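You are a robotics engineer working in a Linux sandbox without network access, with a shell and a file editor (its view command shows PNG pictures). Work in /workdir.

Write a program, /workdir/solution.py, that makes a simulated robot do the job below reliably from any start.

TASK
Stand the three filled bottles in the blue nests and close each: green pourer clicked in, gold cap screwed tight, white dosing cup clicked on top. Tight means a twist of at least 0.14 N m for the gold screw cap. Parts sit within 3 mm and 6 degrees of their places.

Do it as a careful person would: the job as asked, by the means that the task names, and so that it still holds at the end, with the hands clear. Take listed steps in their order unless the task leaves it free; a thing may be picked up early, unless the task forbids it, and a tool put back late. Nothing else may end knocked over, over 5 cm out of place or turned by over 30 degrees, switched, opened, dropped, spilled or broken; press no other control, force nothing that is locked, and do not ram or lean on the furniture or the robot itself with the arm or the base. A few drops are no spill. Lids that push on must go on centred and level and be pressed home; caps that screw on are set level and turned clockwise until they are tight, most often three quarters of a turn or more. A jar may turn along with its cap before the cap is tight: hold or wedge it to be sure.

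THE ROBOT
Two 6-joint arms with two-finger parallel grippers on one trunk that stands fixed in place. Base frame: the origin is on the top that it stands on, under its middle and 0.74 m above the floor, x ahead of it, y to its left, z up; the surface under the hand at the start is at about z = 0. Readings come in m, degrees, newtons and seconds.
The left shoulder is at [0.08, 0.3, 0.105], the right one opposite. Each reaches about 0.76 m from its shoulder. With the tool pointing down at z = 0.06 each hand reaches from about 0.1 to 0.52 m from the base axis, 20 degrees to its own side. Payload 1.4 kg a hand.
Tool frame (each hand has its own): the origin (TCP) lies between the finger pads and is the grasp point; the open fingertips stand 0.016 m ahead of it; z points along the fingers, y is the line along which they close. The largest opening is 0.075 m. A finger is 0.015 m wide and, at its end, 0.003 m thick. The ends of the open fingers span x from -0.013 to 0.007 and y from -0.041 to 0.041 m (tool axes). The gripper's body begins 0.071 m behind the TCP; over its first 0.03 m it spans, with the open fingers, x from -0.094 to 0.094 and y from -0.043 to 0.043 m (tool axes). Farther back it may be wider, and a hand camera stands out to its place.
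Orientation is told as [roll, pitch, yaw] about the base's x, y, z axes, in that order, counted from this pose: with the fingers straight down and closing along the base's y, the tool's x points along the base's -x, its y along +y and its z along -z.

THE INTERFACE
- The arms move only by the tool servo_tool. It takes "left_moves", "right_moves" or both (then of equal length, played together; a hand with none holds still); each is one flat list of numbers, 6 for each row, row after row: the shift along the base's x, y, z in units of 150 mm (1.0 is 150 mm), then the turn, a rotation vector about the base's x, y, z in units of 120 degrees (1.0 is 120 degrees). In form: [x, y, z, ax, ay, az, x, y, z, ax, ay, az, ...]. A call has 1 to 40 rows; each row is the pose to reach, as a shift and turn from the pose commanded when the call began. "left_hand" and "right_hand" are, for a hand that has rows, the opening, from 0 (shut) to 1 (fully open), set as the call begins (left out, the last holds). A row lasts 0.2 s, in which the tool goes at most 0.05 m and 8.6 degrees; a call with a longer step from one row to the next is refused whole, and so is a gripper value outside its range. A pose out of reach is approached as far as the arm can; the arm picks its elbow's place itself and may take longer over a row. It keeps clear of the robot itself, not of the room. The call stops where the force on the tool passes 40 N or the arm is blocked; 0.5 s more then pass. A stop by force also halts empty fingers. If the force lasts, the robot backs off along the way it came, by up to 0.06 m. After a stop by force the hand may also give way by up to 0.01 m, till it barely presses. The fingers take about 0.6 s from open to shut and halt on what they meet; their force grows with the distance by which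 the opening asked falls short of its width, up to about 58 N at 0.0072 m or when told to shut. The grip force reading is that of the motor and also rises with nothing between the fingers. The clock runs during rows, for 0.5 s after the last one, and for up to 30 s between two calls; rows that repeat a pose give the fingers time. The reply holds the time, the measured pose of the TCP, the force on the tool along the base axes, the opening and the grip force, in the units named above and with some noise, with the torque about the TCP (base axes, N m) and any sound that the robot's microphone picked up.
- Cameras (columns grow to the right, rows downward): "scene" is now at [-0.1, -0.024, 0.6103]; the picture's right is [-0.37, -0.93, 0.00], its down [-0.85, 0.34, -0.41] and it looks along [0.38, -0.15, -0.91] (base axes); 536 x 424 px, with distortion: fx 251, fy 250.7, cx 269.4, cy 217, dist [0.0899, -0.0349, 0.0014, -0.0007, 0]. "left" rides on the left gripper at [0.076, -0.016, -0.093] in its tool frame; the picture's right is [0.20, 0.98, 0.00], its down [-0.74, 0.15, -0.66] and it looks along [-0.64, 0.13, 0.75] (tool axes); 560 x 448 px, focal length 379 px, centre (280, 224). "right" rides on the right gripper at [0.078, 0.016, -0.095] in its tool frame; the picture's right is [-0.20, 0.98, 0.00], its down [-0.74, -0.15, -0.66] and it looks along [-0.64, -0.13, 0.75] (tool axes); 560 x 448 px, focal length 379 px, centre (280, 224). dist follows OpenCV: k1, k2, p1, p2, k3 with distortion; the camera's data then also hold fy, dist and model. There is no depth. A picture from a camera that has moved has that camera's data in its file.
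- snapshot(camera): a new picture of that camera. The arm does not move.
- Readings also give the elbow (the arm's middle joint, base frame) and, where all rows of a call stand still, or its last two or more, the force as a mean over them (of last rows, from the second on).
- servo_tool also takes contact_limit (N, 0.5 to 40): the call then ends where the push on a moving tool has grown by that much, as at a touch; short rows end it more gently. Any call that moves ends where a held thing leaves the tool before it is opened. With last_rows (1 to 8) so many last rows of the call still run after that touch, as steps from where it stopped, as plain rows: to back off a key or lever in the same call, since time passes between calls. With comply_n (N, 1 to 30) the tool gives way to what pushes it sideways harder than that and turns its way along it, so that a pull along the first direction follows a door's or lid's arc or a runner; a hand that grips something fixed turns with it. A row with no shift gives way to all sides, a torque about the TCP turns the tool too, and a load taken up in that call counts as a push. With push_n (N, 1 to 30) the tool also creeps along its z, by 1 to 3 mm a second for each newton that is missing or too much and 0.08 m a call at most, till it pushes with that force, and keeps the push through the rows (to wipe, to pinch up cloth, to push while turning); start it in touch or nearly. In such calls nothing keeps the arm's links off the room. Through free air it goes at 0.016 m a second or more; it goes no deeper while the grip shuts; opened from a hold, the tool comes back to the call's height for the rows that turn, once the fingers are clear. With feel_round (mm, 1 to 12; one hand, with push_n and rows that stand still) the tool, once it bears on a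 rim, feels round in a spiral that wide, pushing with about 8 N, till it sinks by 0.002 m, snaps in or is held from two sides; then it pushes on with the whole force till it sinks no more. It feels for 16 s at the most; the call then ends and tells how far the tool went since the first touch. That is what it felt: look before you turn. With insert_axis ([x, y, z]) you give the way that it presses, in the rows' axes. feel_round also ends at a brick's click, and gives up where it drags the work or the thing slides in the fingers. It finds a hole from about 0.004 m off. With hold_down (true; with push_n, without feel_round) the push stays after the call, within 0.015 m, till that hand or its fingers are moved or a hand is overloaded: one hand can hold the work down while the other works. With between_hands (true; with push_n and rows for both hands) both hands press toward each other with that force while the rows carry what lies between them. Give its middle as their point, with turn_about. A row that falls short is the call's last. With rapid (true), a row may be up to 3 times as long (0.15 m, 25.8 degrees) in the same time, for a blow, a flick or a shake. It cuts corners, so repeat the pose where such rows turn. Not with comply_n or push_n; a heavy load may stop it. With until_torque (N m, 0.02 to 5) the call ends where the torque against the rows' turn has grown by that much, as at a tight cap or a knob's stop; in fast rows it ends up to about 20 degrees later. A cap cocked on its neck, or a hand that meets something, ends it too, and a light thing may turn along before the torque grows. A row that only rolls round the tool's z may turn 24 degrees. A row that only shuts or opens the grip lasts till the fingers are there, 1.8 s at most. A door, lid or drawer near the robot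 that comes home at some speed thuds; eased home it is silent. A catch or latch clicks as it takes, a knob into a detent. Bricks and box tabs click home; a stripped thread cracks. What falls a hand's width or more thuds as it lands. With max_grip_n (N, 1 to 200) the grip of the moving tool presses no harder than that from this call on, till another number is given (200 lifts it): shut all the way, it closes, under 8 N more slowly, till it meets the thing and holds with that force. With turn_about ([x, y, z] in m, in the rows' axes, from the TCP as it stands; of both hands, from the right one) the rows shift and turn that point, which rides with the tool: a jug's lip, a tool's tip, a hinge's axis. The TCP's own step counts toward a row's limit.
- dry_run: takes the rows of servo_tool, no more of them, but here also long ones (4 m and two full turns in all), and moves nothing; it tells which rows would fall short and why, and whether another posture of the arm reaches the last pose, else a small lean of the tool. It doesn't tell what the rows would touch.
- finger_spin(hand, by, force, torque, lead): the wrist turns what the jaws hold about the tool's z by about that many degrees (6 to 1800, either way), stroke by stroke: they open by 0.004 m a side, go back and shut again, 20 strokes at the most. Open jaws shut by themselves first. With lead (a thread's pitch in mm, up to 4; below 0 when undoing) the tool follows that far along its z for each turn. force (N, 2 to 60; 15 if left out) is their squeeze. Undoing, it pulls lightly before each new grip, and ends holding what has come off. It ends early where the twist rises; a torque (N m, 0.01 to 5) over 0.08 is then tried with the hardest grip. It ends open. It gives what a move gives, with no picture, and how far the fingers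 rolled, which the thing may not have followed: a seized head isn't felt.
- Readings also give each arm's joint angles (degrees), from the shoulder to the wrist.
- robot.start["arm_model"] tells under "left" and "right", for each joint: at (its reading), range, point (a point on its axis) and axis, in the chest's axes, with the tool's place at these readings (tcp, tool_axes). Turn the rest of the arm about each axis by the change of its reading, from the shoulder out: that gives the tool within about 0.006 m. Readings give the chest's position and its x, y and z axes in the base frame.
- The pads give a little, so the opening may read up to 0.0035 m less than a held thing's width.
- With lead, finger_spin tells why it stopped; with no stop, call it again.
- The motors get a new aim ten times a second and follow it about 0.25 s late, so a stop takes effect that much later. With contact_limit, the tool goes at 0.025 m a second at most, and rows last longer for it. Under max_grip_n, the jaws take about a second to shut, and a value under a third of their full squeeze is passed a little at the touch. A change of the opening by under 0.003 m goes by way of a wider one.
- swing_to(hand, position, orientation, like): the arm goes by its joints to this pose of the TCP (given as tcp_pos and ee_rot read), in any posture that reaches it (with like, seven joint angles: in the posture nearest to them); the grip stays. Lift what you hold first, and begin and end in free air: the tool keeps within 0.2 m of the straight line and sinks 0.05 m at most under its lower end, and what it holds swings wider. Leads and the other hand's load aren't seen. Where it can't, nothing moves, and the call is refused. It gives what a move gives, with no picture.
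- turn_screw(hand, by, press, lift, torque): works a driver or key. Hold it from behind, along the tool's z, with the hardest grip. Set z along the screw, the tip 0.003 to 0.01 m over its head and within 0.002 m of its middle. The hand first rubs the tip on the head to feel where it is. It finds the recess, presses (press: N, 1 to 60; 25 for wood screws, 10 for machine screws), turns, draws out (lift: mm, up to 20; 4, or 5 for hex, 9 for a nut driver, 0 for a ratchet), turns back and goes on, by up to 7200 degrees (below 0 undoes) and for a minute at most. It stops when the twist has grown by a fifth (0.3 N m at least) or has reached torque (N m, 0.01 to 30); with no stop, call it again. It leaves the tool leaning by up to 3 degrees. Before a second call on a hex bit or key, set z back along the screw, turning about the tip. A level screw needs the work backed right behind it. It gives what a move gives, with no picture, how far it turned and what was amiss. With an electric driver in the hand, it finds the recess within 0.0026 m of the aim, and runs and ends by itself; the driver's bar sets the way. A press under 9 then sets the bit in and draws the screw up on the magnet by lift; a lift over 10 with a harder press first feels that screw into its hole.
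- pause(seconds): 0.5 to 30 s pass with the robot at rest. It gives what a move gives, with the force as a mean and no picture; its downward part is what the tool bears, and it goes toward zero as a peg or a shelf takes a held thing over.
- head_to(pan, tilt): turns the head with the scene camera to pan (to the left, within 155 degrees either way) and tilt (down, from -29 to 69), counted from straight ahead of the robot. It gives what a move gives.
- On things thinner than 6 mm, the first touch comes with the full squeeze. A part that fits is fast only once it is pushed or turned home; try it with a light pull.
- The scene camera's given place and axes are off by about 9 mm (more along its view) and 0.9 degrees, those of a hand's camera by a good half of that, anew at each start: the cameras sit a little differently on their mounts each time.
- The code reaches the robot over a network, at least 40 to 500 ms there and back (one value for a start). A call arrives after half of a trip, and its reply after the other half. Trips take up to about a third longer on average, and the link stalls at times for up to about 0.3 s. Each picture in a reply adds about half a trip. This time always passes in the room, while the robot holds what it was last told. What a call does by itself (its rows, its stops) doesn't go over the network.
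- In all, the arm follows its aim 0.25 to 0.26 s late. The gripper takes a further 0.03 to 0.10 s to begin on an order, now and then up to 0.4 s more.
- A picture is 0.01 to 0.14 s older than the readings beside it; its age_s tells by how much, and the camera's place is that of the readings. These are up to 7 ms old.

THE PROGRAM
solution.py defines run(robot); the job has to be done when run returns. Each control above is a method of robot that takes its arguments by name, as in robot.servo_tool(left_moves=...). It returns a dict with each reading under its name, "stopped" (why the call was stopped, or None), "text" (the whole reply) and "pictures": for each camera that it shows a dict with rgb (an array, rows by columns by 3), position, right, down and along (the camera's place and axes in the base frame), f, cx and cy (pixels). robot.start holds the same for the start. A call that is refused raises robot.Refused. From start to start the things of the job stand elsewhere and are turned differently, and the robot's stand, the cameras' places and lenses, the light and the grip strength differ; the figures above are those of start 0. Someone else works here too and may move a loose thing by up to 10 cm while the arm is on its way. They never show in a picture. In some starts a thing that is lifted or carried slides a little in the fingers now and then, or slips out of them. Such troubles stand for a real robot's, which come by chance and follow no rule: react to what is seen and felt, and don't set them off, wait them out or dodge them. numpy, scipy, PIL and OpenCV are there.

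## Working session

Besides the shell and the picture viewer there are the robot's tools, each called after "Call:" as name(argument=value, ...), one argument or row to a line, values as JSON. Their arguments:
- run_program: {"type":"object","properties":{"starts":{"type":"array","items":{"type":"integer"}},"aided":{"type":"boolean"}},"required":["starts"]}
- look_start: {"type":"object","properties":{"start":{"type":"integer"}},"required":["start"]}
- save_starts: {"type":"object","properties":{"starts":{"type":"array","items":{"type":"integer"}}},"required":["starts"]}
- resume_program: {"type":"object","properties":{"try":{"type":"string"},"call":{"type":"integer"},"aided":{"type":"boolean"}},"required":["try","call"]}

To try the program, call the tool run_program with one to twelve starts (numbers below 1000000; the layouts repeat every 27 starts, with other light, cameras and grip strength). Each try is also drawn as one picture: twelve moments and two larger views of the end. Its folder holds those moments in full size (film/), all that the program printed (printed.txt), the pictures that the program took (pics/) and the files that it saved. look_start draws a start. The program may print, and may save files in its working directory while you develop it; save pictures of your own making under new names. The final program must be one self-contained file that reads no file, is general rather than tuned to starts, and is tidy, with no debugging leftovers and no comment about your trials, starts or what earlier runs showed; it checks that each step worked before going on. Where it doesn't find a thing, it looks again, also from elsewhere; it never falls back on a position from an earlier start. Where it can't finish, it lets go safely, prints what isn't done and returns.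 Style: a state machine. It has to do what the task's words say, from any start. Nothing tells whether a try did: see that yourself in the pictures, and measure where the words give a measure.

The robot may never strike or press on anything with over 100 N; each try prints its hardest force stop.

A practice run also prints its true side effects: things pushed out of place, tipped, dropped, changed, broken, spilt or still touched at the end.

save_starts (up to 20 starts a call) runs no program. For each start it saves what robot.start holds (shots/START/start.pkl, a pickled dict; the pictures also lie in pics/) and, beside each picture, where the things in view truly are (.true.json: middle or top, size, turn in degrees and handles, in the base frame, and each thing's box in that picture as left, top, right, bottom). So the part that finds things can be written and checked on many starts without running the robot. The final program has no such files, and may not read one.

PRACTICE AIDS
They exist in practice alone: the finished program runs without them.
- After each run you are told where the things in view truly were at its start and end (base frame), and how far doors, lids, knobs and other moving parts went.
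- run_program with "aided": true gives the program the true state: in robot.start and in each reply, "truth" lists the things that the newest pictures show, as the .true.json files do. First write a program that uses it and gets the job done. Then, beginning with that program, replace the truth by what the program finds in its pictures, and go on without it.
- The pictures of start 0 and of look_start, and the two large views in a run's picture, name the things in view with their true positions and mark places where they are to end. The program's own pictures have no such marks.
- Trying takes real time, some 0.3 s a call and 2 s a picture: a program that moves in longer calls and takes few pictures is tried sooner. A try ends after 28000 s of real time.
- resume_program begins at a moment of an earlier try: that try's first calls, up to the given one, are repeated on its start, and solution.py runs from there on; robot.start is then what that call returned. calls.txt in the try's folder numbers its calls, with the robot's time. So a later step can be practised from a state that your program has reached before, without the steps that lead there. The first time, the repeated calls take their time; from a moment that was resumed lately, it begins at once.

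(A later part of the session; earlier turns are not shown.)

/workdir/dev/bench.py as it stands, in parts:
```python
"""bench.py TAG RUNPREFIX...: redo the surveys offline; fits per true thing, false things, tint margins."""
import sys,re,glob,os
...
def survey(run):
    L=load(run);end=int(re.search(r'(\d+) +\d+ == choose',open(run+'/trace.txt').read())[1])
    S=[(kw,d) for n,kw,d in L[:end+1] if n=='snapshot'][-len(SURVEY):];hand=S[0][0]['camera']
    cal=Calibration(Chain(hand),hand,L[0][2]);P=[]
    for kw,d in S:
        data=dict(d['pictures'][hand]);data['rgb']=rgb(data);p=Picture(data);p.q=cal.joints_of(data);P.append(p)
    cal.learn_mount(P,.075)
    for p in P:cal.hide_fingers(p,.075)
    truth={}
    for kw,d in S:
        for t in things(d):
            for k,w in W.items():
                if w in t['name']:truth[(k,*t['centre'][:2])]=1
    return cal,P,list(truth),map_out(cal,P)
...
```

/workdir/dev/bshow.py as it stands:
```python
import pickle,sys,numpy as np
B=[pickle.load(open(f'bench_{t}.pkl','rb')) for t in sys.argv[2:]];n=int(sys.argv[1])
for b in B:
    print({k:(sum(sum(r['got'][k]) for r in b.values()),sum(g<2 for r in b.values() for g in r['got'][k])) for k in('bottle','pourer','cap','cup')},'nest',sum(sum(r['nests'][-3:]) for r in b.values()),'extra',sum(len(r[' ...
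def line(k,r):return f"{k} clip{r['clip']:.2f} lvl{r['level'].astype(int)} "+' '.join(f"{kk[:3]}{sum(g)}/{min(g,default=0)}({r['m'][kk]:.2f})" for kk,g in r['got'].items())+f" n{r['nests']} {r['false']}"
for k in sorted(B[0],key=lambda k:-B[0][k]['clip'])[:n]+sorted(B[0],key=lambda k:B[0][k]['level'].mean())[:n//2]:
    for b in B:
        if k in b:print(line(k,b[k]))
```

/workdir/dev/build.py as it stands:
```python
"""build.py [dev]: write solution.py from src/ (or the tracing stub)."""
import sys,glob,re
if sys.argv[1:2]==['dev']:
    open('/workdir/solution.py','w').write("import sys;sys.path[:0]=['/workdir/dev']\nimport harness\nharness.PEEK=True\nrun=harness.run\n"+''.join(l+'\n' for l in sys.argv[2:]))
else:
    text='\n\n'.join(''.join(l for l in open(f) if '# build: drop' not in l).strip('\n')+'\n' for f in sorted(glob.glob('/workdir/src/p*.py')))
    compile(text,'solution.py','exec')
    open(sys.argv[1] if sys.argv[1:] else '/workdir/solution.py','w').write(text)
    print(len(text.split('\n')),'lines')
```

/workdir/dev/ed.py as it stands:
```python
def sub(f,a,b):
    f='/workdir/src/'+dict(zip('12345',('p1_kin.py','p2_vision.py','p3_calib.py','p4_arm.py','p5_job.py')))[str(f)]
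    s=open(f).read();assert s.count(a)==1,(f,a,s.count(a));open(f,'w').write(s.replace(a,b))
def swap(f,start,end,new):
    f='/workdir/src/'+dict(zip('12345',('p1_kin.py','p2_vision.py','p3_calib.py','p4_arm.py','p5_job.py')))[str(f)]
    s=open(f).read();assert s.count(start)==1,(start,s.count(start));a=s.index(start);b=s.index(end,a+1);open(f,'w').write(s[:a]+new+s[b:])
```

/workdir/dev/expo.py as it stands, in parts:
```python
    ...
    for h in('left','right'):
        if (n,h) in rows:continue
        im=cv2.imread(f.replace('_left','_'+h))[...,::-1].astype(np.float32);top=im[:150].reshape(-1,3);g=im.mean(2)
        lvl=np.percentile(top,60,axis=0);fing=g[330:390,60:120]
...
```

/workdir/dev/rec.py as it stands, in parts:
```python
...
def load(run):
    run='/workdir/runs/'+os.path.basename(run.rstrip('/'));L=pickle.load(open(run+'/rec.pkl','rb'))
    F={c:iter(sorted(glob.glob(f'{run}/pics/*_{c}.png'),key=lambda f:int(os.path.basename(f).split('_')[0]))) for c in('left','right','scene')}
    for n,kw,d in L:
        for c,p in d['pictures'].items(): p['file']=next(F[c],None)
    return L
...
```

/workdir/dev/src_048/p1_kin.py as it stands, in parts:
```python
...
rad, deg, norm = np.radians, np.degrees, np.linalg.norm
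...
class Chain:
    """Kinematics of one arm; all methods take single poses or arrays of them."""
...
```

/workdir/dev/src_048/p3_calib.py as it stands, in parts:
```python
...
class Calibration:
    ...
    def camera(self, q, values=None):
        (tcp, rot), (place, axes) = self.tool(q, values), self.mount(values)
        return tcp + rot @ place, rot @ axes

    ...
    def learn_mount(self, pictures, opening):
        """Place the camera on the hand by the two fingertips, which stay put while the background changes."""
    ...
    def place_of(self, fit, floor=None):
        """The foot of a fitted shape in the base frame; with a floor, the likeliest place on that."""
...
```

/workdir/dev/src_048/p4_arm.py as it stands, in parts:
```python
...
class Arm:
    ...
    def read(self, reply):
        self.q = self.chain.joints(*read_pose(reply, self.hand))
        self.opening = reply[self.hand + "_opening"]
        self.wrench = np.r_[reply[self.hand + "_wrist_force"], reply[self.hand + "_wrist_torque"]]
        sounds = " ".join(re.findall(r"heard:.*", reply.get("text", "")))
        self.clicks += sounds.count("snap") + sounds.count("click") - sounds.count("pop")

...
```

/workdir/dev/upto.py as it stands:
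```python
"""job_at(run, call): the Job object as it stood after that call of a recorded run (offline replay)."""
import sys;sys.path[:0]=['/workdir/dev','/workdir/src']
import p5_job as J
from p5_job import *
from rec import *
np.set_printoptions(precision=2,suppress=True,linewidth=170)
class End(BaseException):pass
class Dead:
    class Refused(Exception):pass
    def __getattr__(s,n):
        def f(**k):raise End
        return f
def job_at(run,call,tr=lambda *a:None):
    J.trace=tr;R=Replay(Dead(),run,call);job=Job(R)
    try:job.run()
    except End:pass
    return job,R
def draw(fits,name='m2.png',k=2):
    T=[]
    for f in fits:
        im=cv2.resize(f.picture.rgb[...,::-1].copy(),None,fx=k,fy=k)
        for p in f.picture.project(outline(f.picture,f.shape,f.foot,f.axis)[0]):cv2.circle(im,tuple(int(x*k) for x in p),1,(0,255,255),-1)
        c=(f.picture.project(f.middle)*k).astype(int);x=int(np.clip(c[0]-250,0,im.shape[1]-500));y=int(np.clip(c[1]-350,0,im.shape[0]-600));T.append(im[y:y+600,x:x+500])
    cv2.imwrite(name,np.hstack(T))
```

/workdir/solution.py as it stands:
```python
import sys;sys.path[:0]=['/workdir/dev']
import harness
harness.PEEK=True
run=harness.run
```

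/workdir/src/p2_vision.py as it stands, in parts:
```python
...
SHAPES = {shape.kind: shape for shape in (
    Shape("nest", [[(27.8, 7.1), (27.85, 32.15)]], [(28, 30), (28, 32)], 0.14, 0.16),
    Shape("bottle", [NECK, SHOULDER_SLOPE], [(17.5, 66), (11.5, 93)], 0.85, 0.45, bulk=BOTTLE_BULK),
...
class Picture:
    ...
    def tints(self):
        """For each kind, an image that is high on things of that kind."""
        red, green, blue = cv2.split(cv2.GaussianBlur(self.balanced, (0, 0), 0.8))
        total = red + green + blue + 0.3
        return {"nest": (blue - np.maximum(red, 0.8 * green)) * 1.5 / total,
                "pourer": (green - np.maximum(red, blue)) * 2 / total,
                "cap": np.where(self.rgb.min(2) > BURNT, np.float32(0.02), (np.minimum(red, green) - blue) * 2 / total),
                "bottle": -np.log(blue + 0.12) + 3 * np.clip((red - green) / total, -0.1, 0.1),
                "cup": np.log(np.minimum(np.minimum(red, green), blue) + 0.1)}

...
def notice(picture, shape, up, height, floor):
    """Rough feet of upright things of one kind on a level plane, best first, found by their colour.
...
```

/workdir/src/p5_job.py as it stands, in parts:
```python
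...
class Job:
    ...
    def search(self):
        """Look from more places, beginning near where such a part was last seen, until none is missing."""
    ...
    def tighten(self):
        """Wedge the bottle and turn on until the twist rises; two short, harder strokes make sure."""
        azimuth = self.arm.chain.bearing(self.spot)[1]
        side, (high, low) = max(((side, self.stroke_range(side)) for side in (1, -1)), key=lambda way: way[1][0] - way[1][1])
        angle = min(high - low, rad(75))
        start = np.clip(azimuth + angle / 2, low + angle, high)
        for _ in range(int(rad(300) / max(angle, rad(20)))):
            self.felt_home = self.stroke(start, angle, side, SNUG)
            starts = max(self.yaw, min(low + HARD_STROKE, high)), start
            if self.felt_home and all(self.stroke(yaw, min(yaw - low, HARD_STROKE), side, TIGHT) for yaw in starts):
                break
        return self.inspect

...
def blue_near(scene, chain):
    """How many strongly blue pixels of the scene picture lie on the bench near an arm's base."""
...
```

```bash
cd /workdir/dev && export OMP_NUM_THREADS=1 && python - <<'E'
from ed import *
sub(2,'[(28, 30), (28, 32)], 0.14, 0.16)','[(28, 30), (28, 32)], 0.1, 0.16)')
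sub(2,'np.maximum(red, 0.8 * green)','np.maximum(red, 0.7 * green)')
s=open('bench.py').read()
s=s.replace("    cal.learn_mount(P,.075)\n","""    if 'LEVEL' in os.environ:
        gain=float(os.environ['LEVEL'])/np.median([np.percentile(p.rgb[:200,:,1],60) for p in P])
        for p in P:p.rgb=np.clip(p.rgb*gain+.5,0,255).astype(np.uint8)
    cal.learn_mount(P,.075)
""")
open('bench.py','w').write(s)
s=open('bshow.py').read()
s=s.replace("for k in sorted(B[0],key=lambda k:-B[0][k]['clip'])[:n]+sorted(B[0],key=lambda k:B[0][k]['level'].mean())[:n//2]:","for k in sorted(B[0],key=lambda k:min([sum(g) for kk,g in B[0][k]['got'].items() if kk!='bottle']+[sum(B[0][k]['nests'])]))[:n]:")
s=s.replace("for b in B:\n    print({","B=[{k:b[k] for k in B[0] if k in b} for b in B]\nfor b in B:\n    print({")
open('bshow.py','w').write(s)
E
python bench.py n1 041 048; LEVEL=275 python bench.py hi 041 048;  LEVEL=110 python bench.py lo 041 048; python bshow.py 0 n1 hi lo; python bshow.py 6 hi | tail -6;  python bshow.py 4 lo | tail -4; python bshow.py 4 n1 | tail -4
```

```text
{'bottle': (234, 17), 'pourer': (355, 1), 'cap': (416, 0), 'cup': (416, 1)} nest 259 extra 2 false 0 confirmed false [] 24
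{'bottle': (228, 18), 'pourer': (282, 9), 'cap': (314, 1), 'cup': (311, 3)} nest 96 extra 0 false 10 confirmed false [] 24
{'bottle': (234, 17), 'pourer': (355, 1), 'cap': (402, 3), 'cup': (416, 1)} nest 257 extra 2 false 1 confirmed false [] 24
041_start129 clip0.46 lvl[248 255 255] bot7/2(1.00) pou11/3(0.98) cap7/2(0.82) cup11/3(0.88) n[1, 1] [('cap', 1)]
041_start140 clip0.48 lvl[243 255 255] bot9/1(1.00) pou7/1(1.00) cap12/3(0.82) cup9/2(0.96) n[2] []
041_start150 clip0.52 lvl[252 255 255] bot7/1(0.96) pou15/5(0.90) cap17/3(0.86) cup14/4(0.86) n[1, 1] []
048_start171 clip0.45 lvl[244 255 255] bot8/2(1.00) pou8/1(0.97) cap9/3(0.85) cup15/4(0.86) n[1, 1] []
048_start175 clip0.55 lvl[255 255 255] bot11/1(1.00) pou9/1(0.77) cap10/2(0.89) cup12/3(0.79) n[1, 1] []
048_start185 clip0.46 lvl[244 255 255] bot10/2(1.00) pou10/1(0.80) cap8/2(0.87) cup9/2(0.90) n[1, 1] [('cap', 1)]
048_start187 clip0.00 lvl[106 110 110] bot14/1(0.99) pou18/5(1.00) cap2/0(0.89) cup12/4(0.98) n[1, 3, 3] []
041_start129 clip0.00 lvl[ 99 109 121] bot8/2(1.00) pou15/4(1.00) cap20/5(0.83) cup22/7(0.99) n[1, 2, 3] []
048_start185 clip0.00 lvl[ 97 109 126] bot10/2(1.00) pou12/1(1.00) cap19/3(0.86) cup19/6(0.99) n[1, 1, 2, 3] []
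041_start136 clip0.00 lvl[101 111 122] bot16/3(0.98) pou9/3(1.00) cap13/4(0.87) cup8/1(0.96) n[4, 5, 7] []
041_start129 clip0.00 lvl[171 188 209] bot8/2(1.00) pou15/4(1.00) cap20/5(0.83) cup22/7(0.99) n[1, 2, 3] []
048_start187 clip0.42 lvl[245 254 254] bot14/1(1.00) pou18/5(1.00) cap14/3(0.87) cup12/4(0.98) n[1, 2, 3] []
048_start185 clip0.00 lvl[148 165 192] bot10/2(1.00) pou12/1(1.00) cap19/3(0.86) cup19/6(0.99) n[1, 1, 2, 3] []
041_start136 clip0.00 lvl[129 142 156] bot16/3(0.98) pou9/3(1.00) cap13/4(0.86) cup8/1(0.96) n[4, 5, 7] []
```

```bash
cd /workdir/dev && export OMP_NUM_THREADS=1 && python bshow.py 3 n1 old | tail -6 | cut -c1-170; cat > n187.py <<'E'
from bench import *
cal,P,truth,T=survey('/workdir/runs/'+sys.argv[1]);sh=SHAPES['nest'];F=[]
for i,p in enumerate(P):
    place,axes=cal.camera(p.q);o=''
    for foot in notice(p,sh,axes[2],place[2],sh.floor):
        f=Fit(p,sh,foot,axes[2],reaches=(6,4,2.5,2))
        if f.seen>.45 and norm(f.middle)<.3:
            o+=f" | m{f.match:.2f} s{f.seen:.2f} at{(place+axes@foot)[:2]*1e3} size {(cal.place_of(f)[2])/norm(f.middle):.3f}"
            if f.match<.8:f.foot=foot;F.append(f)
    if o:print(i,o)
draw(F[:4],k=2)
E
python n187.py 048_start187
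```

```text
041_start129 clip0.00 lvl[171 188 209] bot8/2(1.00) pou15/4(1.00) cap20/5(0.83) cup22/7(0.99) n[1, 2, 3] []
041_start129 clip0.00 lvl[171 188 209] bot8/2(1.00) pou15/4(1.00) cap20/5(0.83) cup22/7(0.99) n[2, 3, 3] []
048_start187 clip0.42 lvl[245 254 254] bot14/1(1.00) pou18/5(1.00) cap14/3(0.87) cup12/4(0.98) n[1, 2, 3] []
048_start187 clip0.42 lvl[245 254 254] bot14/1(0.99) pou18/5(1.00) cap2/0(0.89) cup12/4(0.98) n[3, 3, 4] []
048_start185 clip0.00 lvl[148 165 192] bot10/2(1.00) pou12/1(1.00) cap19/3(0.86) cup19/6(0.99) n[1, 1, 2, 3] []
048_start185 clip0.00 lvl[148 165 192] bot10/2(1.00) pou12/1(1.00) cap20/4(0.86) cup19/6(0.99) n[1, 2, 3, 3] []
6  | m0.96 s0.61 at[ 164.63 -144.7 ] size 0.007
7  | m0.99 s0.64 at[ 161.78 -144.63] size 0.010 | m0.00 s0.95 at[ 98.02 -41.51] size -0.025
9  | m0.99 s1.00 at[ 157.43 -147.07] size 0.004
10  | m0.17 s1.00 at[ 164.67 -237.08] size -0.000
11  | m0.17 s1.00 at[ 170.77 -340.57] size 0.013
12  | m0.99 s0.69 at[ 156.26 -353.81] size 0.008
13  | m0.43 s1.00 at[ 158.8  -355.76] size 0.014
14  | m1.00 s0.60 at[ 164.75 -348.58] size 0.008
15  | m0.98 s1.00 at[ 160.52 -250.24] size 0.007
16  | m0.20 s0.92 at[ 169.59 -160.79] size -0.055 | m0.10 s0.85 at[ 144.7 -126.1] size -0.016
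```

View /workdir/dev/m2.png

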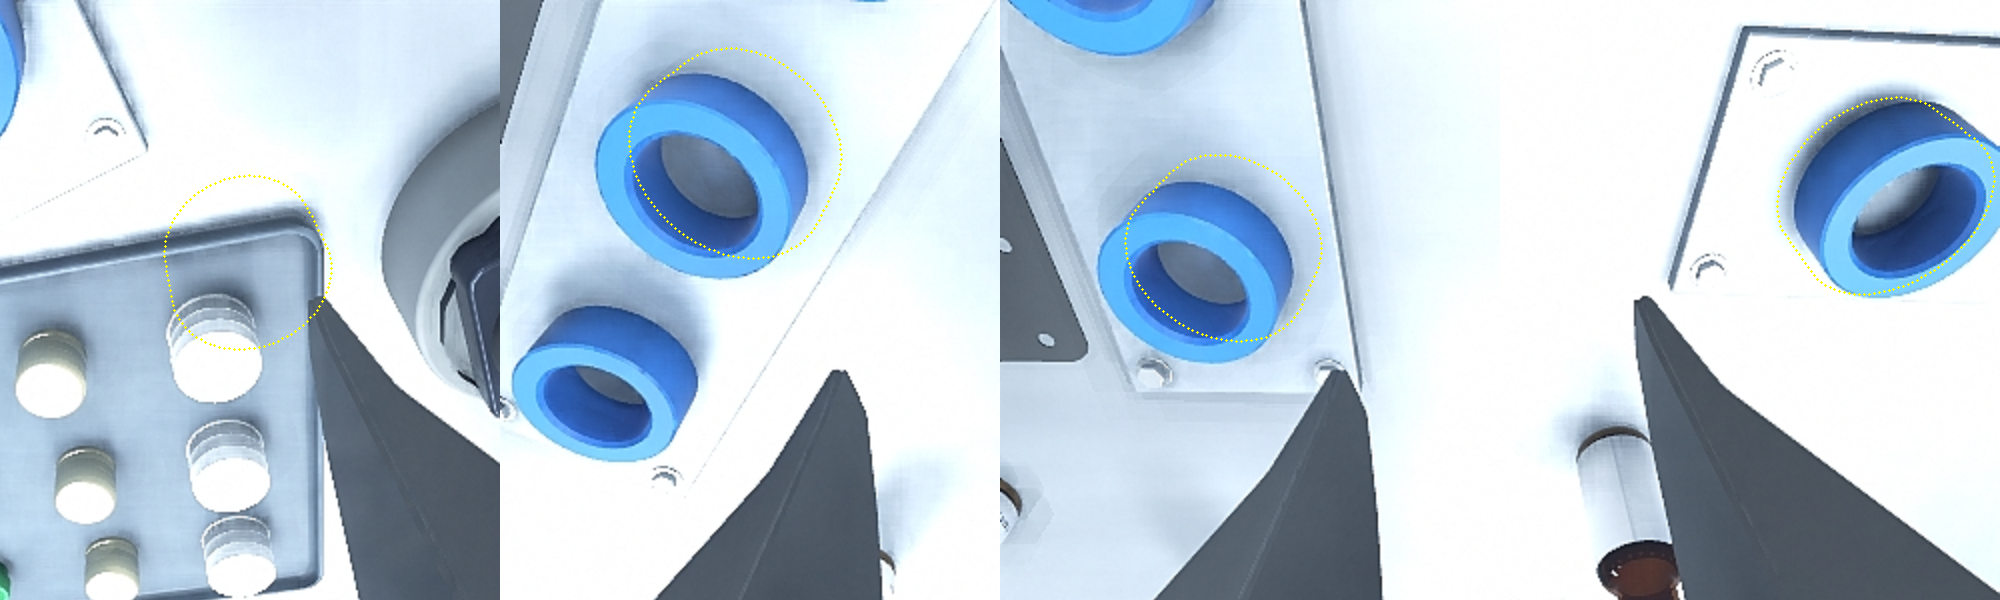

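```bash
cd /workdir/dev && export OMP_NUM_THREADS=1 && python - <<'E'
from ed import *
sub(2,'[(28, 30), (28, 32)], 0.1, 0.16)','[(28, 10), (28, 32)], 0.1, 0.16)')
E
python bench.py n2 041 048; LEVEL=275 python bench.py hi2 041 048; python bshow.py 0 n1 n2 hi hi2; python bshow.py 5 hi2 | tail -5;  python bshow.py 3 n2 | tail -3
```

```text
{'bottle': (234, 17), 'pourer': (355, 1), 'cap': (416, 0), 'cup': (416, 1)} nest 259 extra 2 false 0 confirmed false [] 24
{'bottle': (234, 17), 'pourer': (354, 1), 'cap': (417, 0), 'cup': (417, 1)} nest 308 extra 0 false 0 confirmed false [] 24
{'bottle': (228, 18), 'pourer': (282, 9), 'cap': (314, 1), 'cup': (311, 3)} nest 96 extra 0 false 10 confirmed false [] 24
{'bottle': (228, 18), 'pourer': (283, 8), 'cap': (315, 1), 'cup': (309, 3)} nest 247 extra 0 false 8 confirmed false [] 24
041_start136 clip0.53 lvl[252 255 255] bot14/2(0.98) pou3/1(1.00) cap10/2(0.86) cup6/0(0.79) n[2, 4, 4] [('cup', 1), ('cap', 1)]
041_start129 clip0.46 lvl[248 255 255] bot7/2(1.00) pou11/3(0.98) cap6/2(0.83) cup11/3(0.88) n[2, 3, 6] [('cap', 1)]
041_start150 clip0.52 lvl[252 255 255] bot7/1(0.96) pou14/4(0.90) cap17/3(0.86) cup14/4(0.86) n[3, 4] []
048_start190 clip0.45 lvl[244 255 255] bot15/2(1.00) pou9/3(1.00) cap9/2(0.88) cup7/1(0.87) n[2, 3, 5] []
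041_start140 clip0.48 lvl[243 255 255] bot9/1(1.00) pou8/1(0.94) cap12/3(0.82) cup9/2(0.98) n[2, 3, 3] []
041_start136 clip0.00 lvl[129 142 156] bot16/3(0.98) pou9/3(1.00) cap13/4(0.86) cup8/1(0.96) n[4, 5, 7] []
048_start190 clip0.00 lvl[143 152 164] bot15/2(1.00) pou9/3(1.00) cap10/3(0.93) cup11/2(1.00) n[2, 5, 7] []
048_start187 clip0.42 lvl[245 254 254] bot14/1(0.99) pou18/5(1.00) cap14/3(0.87) cup12/4(0.98) n[3, 3, 4] []
```

```bash
cd /workdir; for s in 170 178; do grep -B9 -A7 "out of reach" runs/048_start$s/trace.txt | cut -c1-170; done; grep -B3 -A3 "out of reach" runs/048_start177/trace.txt | cut -c1-170
```

```text
 425   589   turned side 0 yaw -107 Tz 0.06 F[ -1.5  -2.1 -14.1] off [  -4.6    1.1 -109.6] op 0.0266 T rel 348 bottle 83 tilt 0 z 0.092
 428   592   turned side 9 yaw -107 Tz 0.04 F[ 0.2 -0.1 -0.1] off [  -1.8    2.2 -111.9] op 0.0426 T rel 349 bottle 84 tilt 0 z 0.092
 432   602   turned side 0 yaw 54 Tz 0.00 F[  0.4   0.9 -17.5] off [  -2.8   -1.9 -110.7] op 0.0263 T rel 348 bottle 86 tilt 0 z 0.092
 434   610   turned side 0 yaw -107 Tz 0.09 F[ -1.4  -1.8 -15.9] off [  -4.9    1.2 -109.5] op 0.0262 T rel 149 bottle 86 tilt 0 z 0.091
 437   612   turned side 9 yaw -107 Tz -0.01 F[ 0.9 -0.3 -0.2] off [  -2.2    2.2 -111.5] op 0.0427 T rel 149 bottle 86 tilt 0 z 0.091
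 437   612 == tighten screw cap tcp[ 155.9 -354.   112.8] bottle0 pourer0 cap1 cup3
 443   612   range [  22.3 -117.7]
 447   612   range [-77.7 -77.7]
 451   612   range [-77.7 -77.7]
!! tighten: a pose is out of reach
 456   624 == recover screw cap tcp[ 154.6 -345.7  115. ] bottle0 pourer0 cap1 cup3
 459   629 == revisit screw cap tcp[ 154.5 -347.   147.7] bottle0 pourer0 cap1 cup3
 462   633 == inspect screw cap tcp[ 153.8 -350.7  159.8] bottle0 pourer0 cap1 cup3
 464   634   target nest m0.95 s0.42 rel nest [-0.1  0.6  1.6]
 464   634   target bottle m0.98 s0.53 rel nest [-0.2  1.1  9.6]
 464   634   mounted m0.80 [ 0.1  0.1 89.7] own [ 0.5 -0.5 88.7] T[gold [0.155, -0.35, 0.103] yaw-64 tilt0 z0.091]
 464   634 == screw screw cap tcp[ 154.3 -349.9  160.4] bottle0 pourer0 cap1 cup3
 331   547   turned side 0 yaw -65 Tz 0.03 F[  0.5  -0.3 -17.1] off [  -2.3   -0.2 -111.1] op 0.0264 T rel 74 bottle -99 tilt 0 z 0.092
 334   551   turned side 9 yaw -65 Tz 0.00 F[0.1 0.5 1. ] off [  -0.9    0.9 -112.8] op 0.0428 T rel 74 bottle -99 tilt 0 z 0.092
 338   564   turned side 0 yaw 116 Tz -0.04 F[ -1.3   3.1 -17.6] off [  -1.8   -1.  -112.3] op 0.0266 T rel 74 bottle -97 tilt 0 z 0.092
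 340   572   turned side 0 yaw -64 Tz 0.05 F[  0.6  -1.3 -17.7] off [  -1.8    0.4 -111. ] op 0.0266 T rel 254 bottle -98 tilt 0 z 0.091
 343   576   turned side 9 yaw -64 Tz 0.02 F[0.4 0.4 0.9] off [  -0.7    1.  -112.7] op 0.0424 T rel 254 bottle -98 tilt 0 z 0.091
 343   576 == tighten screw cap tcp[150.9 348.4 113.3] bottle0 pourer0 cap2 cup3
 349   576   range [  17.6 -122.4]
 351   576   range [-92.4 -92.4]
 353   576   range [-92.4 -92.4]
!! tighten: a pose is out of reach
 358   593 == recover screw cap tcp[143.5 355.2 113.9] bottle0 pourer0 cap2 cup3
 361   599 == revisit screw cap tcp[144.  353.1 147.5] bottle0 pourer0 cap2 cup3
 364   602 == inspect screw cap tcp[149.7 349.3 159.9] bottle0 pourer0 cap2 cup3
 366   604   target nest m0.96 s0.44 rel nest [-0.4  0.7  0.5]
 366   604   target bottle m1.00 s0.51 rel nest [-0.1  0.7  8.5]
 366   604   mounted m0.67 [-0.1  0.1 89.7] own [-0.3 -0.2 90.2] T[gold [0.155, 0.35, 0.103] yaw7 tilt0 z0.091]
 366   604 == screw screw cap tcp[149.2 349.8 160. ] bottle0 pourer0 cap2 cup3
 186   206 == choose bottle tcp[ 138.3 -247.3  126.6] bottle1 pourer3 cap3 cup3
 186   206 == approach bottle tcp[ 138.3 -247.3  126.6] bottle1 pourer3 cap3 cup3
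 192   216 == pick bottle tcp[ -60.  -100.3  127. ] bottle1 pourer3 cap3 cup3
!! pick: a pose is out of reach
 193   217 == recover bottle tcp[ -60.3 -100.6  126.9] bottle1 pourer3 cap3 cup3
 196   221 == choose bottle tcp[ -59.6 -101.2  148.9] bottle1 pourer3 cap3 cup3
 196   221 == approach bottle tcp[ -59.6 -101.2  148.9] bottle1 pourer3 cap3 cup3
```

```bash
cd /workdir/dev && python - <<'E'
import pickle,re
for run,h,rng in(('048_start178','left',range(343,360)),('048_start170','right',range(451,458))):
    L=pickle.load(open(f'/workdir/runs/{run}/rec.pkl','rb'))
    for i in rng:
        n,kw,r=L[i];t=[l for l in r.get('text','').split('\n') if re.search('reach|short',l)]
        print(i,n,{k:(len(v)//6 if k.endswith('moves') else v) for k,v in kw.items()},r.get(h+'_tcp_pos'),r.get(h+'_ee_rot'),' '.join(t)[:260] if n!='dry_run' else '')
E
```

```text
343 snapshot {'camera': 'left', 'peek': 1} None None 
344 dry_run {'left_moves': 7} None None 
345 dry_run {'left_moves': 10} None None 
346 dry_run {'left_moves': 10} None None 
347 dry_run {'left_moves': 40} None None 
348 dry_run {'left_moves': 36} None None 
349 dry_run {'left_moves': 31} None None 
350 dry_run {'left_moves': 7} None None 
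351 dry_run {'left_moves': 40} None None 
352 dry_run {'left_moves': 8} None None 
353 dry_run {'left_moves': 40} None None 
354 servo_tool {'left_moves': 22} [0.1543, 0.3573, 0.1123] [1.1, -1.6, 43.8] 
355 servo_tool {'left_moves': 2} [0.1538, 0.3567, 0.1126] [1.0, -2.0, 43.8] 
356 servo_tool {'left_moves': 2} [0.1513, 0.3548, 0.1126] [0.9, -1.9, 44.9] 
357 servo_tool {'left_moves': 6, 'left_hand': 0.0, 'max_grip_n': 200} [0.1509, 0.3546, 0.1127] [0.6, -1.9, 45.0] 
358 servo_tool {'left_moves': 9} [0.1459, 0.3624, 0.1122] [-1.7, -1.6, 44.3] left hand out of reach, approached as far as the arm can: row 6 (row 6: the arm would meet the robot's body; short by 0.005 m and 1.0 degrees)
359 servo_tool {'left_moves': 7} [0.1467, 0.3595, 0.1133] [-2.2, -1.4, 44.3] 
451 dry_run {'right_moves': 40} None None 
452 servo_tool {'right_moves': 20} [0.1596, -0.3476, 0.1119] [1.9, -0.5, -6.3] 
453 servo_tool {'right_moves': 2} [0.1579, -0.3474, 0.1127] [1.8, -0.8, -6.3] 
454 servo_tool {'right_moves': 2} [0.1549, -0.3462, 0.114] [1.9, -0.5, -6.1] 
455 servo_tool {'right_moves': 6, 'right_hand': 0.0, 'max_grip_n': 200} [0.1545, -0.3465, 0.114] [2.0, -0.5, -5.8] 
456 servo_tool {'right_moves': 9} [0.1562, -0.3409, 0.1138] [-0.1, -0.2, -5.9] right hand out of reach, approached as far as the arm can: row 5 (row 5: the arm would meet the robot's body; short by 0.01 m and 2.0 degrees)
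457 servo_tool {'right_moves': 5} [0.1553, -0.3421, 0.114] [-0.8, 0.1, -6.2] 
```

```bash
cd /workdir/dev && python - <<'E'
from ed import *
sub(5,'''        start = np.clip(azimuth + angle / 2, low + angle, high)
''','''        spare = min((high - low - angle) / 2, rad(12))
        start = np.clip(azimuth + angle / 2, low + angle + spare, high - spare)
''')
E
cd .. && python dev/build.py dev
```

```text
(no output)
```

Call:
save_starts(
  starts=[200,201,202,203,204,205,206,207,208,209,210,211,212,213,214,215,216,217,218,219],
)

```text
shots/200: start.pkl, pics/000_scene.true.json, pics/000_right.true.json, pics/000_left.true.json
shots/201: start.pkl, pics/000_scene.true.json, pics/000_right.true.json, pics/000_left.true.json
shots/202: start.pkl, pics/000_scene.true.json, pics/000_right.true.json, pics/000_left.true.json
shots/203: start.pkl, pics/000_scene.true.json, pics/000_right.true.json, pics/000_left.true.json
shots/204: start.pkl, pics/000_scene.true.json, pics/000_right.true.json, pics/000_left.true.json
shots/205: start.pkl, pics/000_scene.true.json, pics/000_right.true.json, pics/000_left.true.json
shots/206: start.pkl, pics/000_scene.true.json, pics/000_right.true.json, pics/000_left.true.json
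shots/207: start.pkl, pics/000_scene.true.json, pics/000_right.true.json, pics/000_left.true.json
shots/208: start.pkl, pics/000_scene.true.json, pics/000_right.true.json, pics/000_left.true.json
shots/209: start.pkl, pics/000_scene.true.json, pics/000_right.true.json, pics/000_left.true.json
shots/210: start.pkl, pics/000_scene.true.json, pics/000_right.true.json, pics/000_left.true.json
shots/211: start.pkl, pics/000_scene.true.json, pics/000_right.true.json, pics/000_left.true.json
shots/212: start.pkl, pics/000_scene.true.json, pics/000_right.true.json, pics/000_left.true.json
shots/213: start.pkl, pics/000_scene.true.json, pics/000_right.true.json, pics/000_left.true.json
shots/214: start.pkl, pics/000_scene.true.json, pics/000_right.true.json, pics/000_left.true.json
shots/215: start.pkl, pics/000_scene.true.json, pics/000_right.true.json, pics/000_left.true.json
shots/216: start.pkl, pics/000_scene.true.json, pics/000_right.true.json, pics/000_left.true.json
shots/217: start.pkl, pics/000_scene.true.json, pics/000_right.true.json, pics/000_left.true.json
shots/218: start.pkl, pics/000_scene.true.json, pics/000_right.true.json, pics/000_left.true.json
shots/219: start.pkl, pics/000_scene.true.json, pics/000_right.true.json, pics/000_left.true.json
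```

```bash
du -sh /workdir/shots/200; df -h /workdir | tail -1
```

```text
3.0M	/workdir/shots/200
/dev/vda        252G  9.2G   72G  12% /
```

Call:
save_starts(
  starts=[220,221,222,223,224,225,226,227,228,229,230,231,232,233,234,235,236,237,238,239],
)

```text
shots/220: start.pkl, pics/000_scene.true.json, pics/000_right.true.json, pics/000_left.true.json
shots/221: start.pkl, pics/000_scene.true.json, pics/000_right.true.json, pics/000_left.true.json
shots/222: start.pkl, pics/000_scene.true.json, pics/000_right.true.json, pics/000_left.true.json
shots/223: start.pkl, pics/000_scene.true.json, pics/000_right.true.json, pics/000_left.true.json
shots/224: start.pkl, pics/000_scene.true.json, pics/000_right.true.json, pics/000_left.true.json
shots/225: start.pkl, pics/000_scene.true.json, pics/000_right.true.json, pics/000_left.true.json
shots/226: start.pkl, pics/000_scene.true.json, pics/000_right.true.json, pics/000_left.true.json
shots/227: start.pkl, pics/000_scene.true.json, pics/000_right.true.json, pics/000_left.true.json
shots/228: start.pkl, pics/000_scene.true.json, pics/000_right.true.json, pics/000_left.true.json
shots/229: start.pkl, pics/000_scene.true.json, pics/000_right.true.json, pics/000_left.true.json
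shots/230: start.pkl, pics/000_scene.true.json, pics/000_right.true.json, pics/000_left.true.json
shots/231: start.pkl, pics/000_scene.true.json, pics/000_right.true.json, pics/000_left.true.json
shots/232: start.pkl, pics/000_scene.true.json, pics/000_right.true.json, pics/000_left.true.json
shots/233: start.pkl, pics/000_scene.true.json, pics/000_right.true.json, pics/000_left.true.json
shots/234: start.pkl, pics/000_scene.true.json, pics/000_right.true.json, pics/000_left.true.json
shots/235: start.pkl, pics/000_scene.true.json, pics/000_right.true.json, pics/000_left.true.json
shots/236: start.pkl, pics/000_scene.true.json, pics/000_right.true.json, pics/000_left.true.json
shots/237: start.pkl, pics/000_scene.true.json, pics/000_right.true.json, pics/000_left.true.json
shots/238: start.pkl, pics/000_scene.true.json, pics/000_right.true.json, pics/000_left.true.json
shots/239: start.pkl, pics/000_scene.true.json, pics/000_right.true.json, pics/000_left.true.json
```

Call:
save_starts(
  starts=[240,241,242,243,244,245,246,247,248,249,250,251,252,253,254,255,256,257,258,259],
)

```text
shots/240: start.pkl, pics/000_scene.true.json, pics/000_right.true.json, pics/000_left.true.json
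shots/241: start.pkl, pics/000_scene.true.json, pics/000_right.true.json, pics/000_left.true.json
shots/242: start.pkl, pics/000_scene.true.json, pics/000_right.true.json, pics/000_left.true.json
shots/243: start.pkl, pics/000_scene.true.json, pics/000_right.true.json, pics/000_left.true.json
shots/244: start.pkl, pics/000_scene.true.json, pics/000_right.true.json, pics/000_left.true.json
shots/245: start.pkl, pics/000_scene.true.json, pics/000_right.true.json, pics/000_left.true.json
shots/246: start.pkl, pics/000_scene.true.json, pics/000_right.true.json, pics/000_left.true.json
shots/247: start.pkl, pics/000_scene.true.json, pics/000_right.true.json, pics/000_left.true.json
shots/248: start.pkl, pics/000_scene.true.json, pics/000_right.true.json, pics/000_left.true.json
shots/249: start.pkl, pics/000_scene.true.json, pics/000_right.true.json, pics/000_left.true.json
shots/250: start.pkl, pics/000_scene.true.json, pics/000_right.true.json, pics/000_left.true.json
shots/251: start.pkl, pics/000_scene.true.json, pics/000_right.true.json, pics/000_left.true.json
shots/252: start.pkl, pics/000_scene.true.json, pics/000_right.true.json, pics/000_left.true.json
shots/253: start.pkl, pics/000_scene.true.json, pics/000_right.true.json, pics/000_left.true.json
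shots/254: start.pkl, pics/000_scene.true.json, pics/000_right.true.json, pics/000_left.true.json
shots/255: start.pkl, pics/000_scene.true.json, pics/000_right.true.json, pics/000_left.true.json
shots/256: start.pkl, pics/000_scene.true.json, pics/000_right.true.json, pics/000_left.true.json
shots/257: start.pkl, pics/000_scene.true.json, pics/000_right.true.json, pics/000_left.true.json
shots/258: start.pkl, pics/000_scene.true.json, pics/000_right.true.json, pics/000_left.true.json
shots/259: start.pkl, pics/000_scene.true.json, pics/000_right.true.json, pics/000_left.true.json
```

Call:
save_starts(
  starts=[260,261,262,263,264,265,266,267,268,269,270,271,272,273,274,275,276,277,278,279],
)

```text
shots/260: start.pkl, pics/000_scene.true.json, pics/000_right.true.json, pics/000_left.true.json
shots/261: start.pkl, pics/000_scene.true.json, pics/000_right.true.json, pics/000_left.true.json
shots/262: start.pkl, pics/000_scene.true.json, pics/000_right.true.json, pics/000_left.true.json
shots/263: start.pkl, pics/000_scene.true.json, pics/000_right.true.json, pics/000_left.true.json
shots/264: start.pkl, pics/000_scene.true.json, pics/000_right.true.json, pics/000_left.true.json
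shots/265: start.pkl, pics/000_scene.true.json, pics/000_right.true.json, pics/000_left.true.json
shots/266: start.pkl, pics/000_scene.true.json, pics/000_right.true.json, pics/000_left.true.json
shots/267: start.pkl, pics/000_scene.true.json, pics/000_right.true.json, pics/000_left.true.json
shots/268: start.pkl, pics/000_scene.true.json, pics/000_right.true.json, pics/000_left.true.json
shots/269: start.pkl, pics/000_scene.true.json, pics/000_right.true.json, pics/000_left.true.json
shots/270: start.pkl, pics/000_scene.true.json, pics/000_right.true.json, pics/000_left.true.json
shots/271: start.pkl, pics/000_scene.true.json, pics/000_right.true.json, pics/000_left.true.json
shots/272: start.pkl, pics/000_scene.true.json, pics/000_right.true.json, pics/000_left.true.json
shots/273: start.pkl, pics/000_scene.true.json, pics/000_right.true.json, pics/000_left.true.json
shots/274: start.pkl, pics/000_scene.true.json, pics/000_right.true.json, pics/000_left.true.json
shots/275: start.pkl, pics/000_scene.true.json, pics/000_right.true.json, pics/000_left.true.json
shots/276: start.pkl, pics/000_scene.true.json, pics/000_right.true.json, pics/000_left.true.json
shots/277: start.pkl, pics/000_scene.true.json, pics/000_right.true.json, pics/000_left.true.json
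shots/278: start.pkl, pics/000_scene.true.json, pics/000_right.true.json, pics/000_left.true.json
shots/279: start.pkl, pics/000_scene.true.json, pics/000_right.true.json, pics/000_left.true.json
```

```bash
cd /workdir/dev && export OMP_NUM_THREADS=1 && python - <<'E'
s=open('expo.py').read()
s=s.replace("        if (n,h) in rows:continue\n","        if (n,h) in rows or (h=='left')!=(n%27 in(1,16)):continue\n")
open('expo.py','w').write(s)
E
python expo.py; python - <<'E'
# does the scene picture pick the right arm first, and how clearly?
from upto import *
import glob
o=[]
for f in sorted(glob.glob('/workdir/shots/*/start.pkl')):
    n=int(f.split('/')[-2]);s=pickle.load(open(f,'rb'));r,l=(blue_near(s['pictures']['scene'],Chain(h)) for h in('right','left'))
    good,bad=(l,r) if n%27 in(1,16) else (r,l)
    if good<3*bad+30:o.append((n,n%27,int(good),int(bad)))
print(len(glob.glob('/workdir/shots/*/start.pkl')),o)
E
```

```text
190
level median 185.83 | low 229r:92.67 175r:128.00 13r:136.00 210r:145.67 246r:145.67 219r:146.00 128r:146.67 | high 235r:254.67 187r:252.00 162r:239.33 20r:237.33 80r:225.33 228r:225.33 183r:221.33
clip median 0.00 | low 0r:0.00 15r:0.00 25r:0.00 1l:0.00 16l:0.00 22r:0.00 26r:0.00 | high 235r:0.50 187r:0.25 162r:0.25 20r:0.24 57r:0.05 88r:0.04 223r:0.03
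b/r median 1.12 | low 275r:0.92 2r:0.93 16l:0.95 259l:0.98 8r:1.00 15r:1.00 235r:1.00 | high 229r:1.42 121r:1.29 175r:1.28 85r:1.28 13r:1.28 57r:1.26 3r:1.26
green median 1.00 | low 62r:0.98 275r:0.98 131r:0.98 206r:0.98 16l:0.98 19r:0.98 87r:0.98 | high 13r:1.10 175r:1.09 57r:1.07 229r:1.04 48r:1.03 219r:1.03 258r:1.03
grain median 0.86 | low 255r:0.66 8r:0.70 62r:0.71 225r:0.71 157r:0.72 51r:0.74 253r:0.75 | high 187r:1.18 168r:1.17 20r:1.11 173r:1.09 205l:1.09 116r:1.08 211r:1.06
sharp median 2.76 | low 116r:2.05 216r:2.13 232l:2.19 51r:2.19 88r:2.20 22r:2.20 160r:2.23 | high 62r:3.32 271l:3.31 261r:3.29 246r:3.23 131r:3.22 215r:3.22 217l:3.21
finger median 64.33 | low 8r:35.33 229r:35.67 133r:36.33 25r:38.67 241r:40.00 268r:40.00 269r:40.33 | high 235r:96.00 41r:88.67 20r:87.00 110r:86.67 270r:86.33 162r:82.00 42r:82.00
110 []
```

```bash
cd /workdir && wc -l src/* && cat dev/build.py && ls runs 2>/dev/null | tail -5; ls
```

```text
      0 src/__pycache__
    127 src/p1_kin.py
    299 src/p2_vision.py
    233 src/p3_calib.py
    269 src/p4_arm.py
    727 src/p5_job.py
   1655 total
dev
pics
runs
shots
solution.py
src
start0wc: src/__pycache__: Is a directory
```

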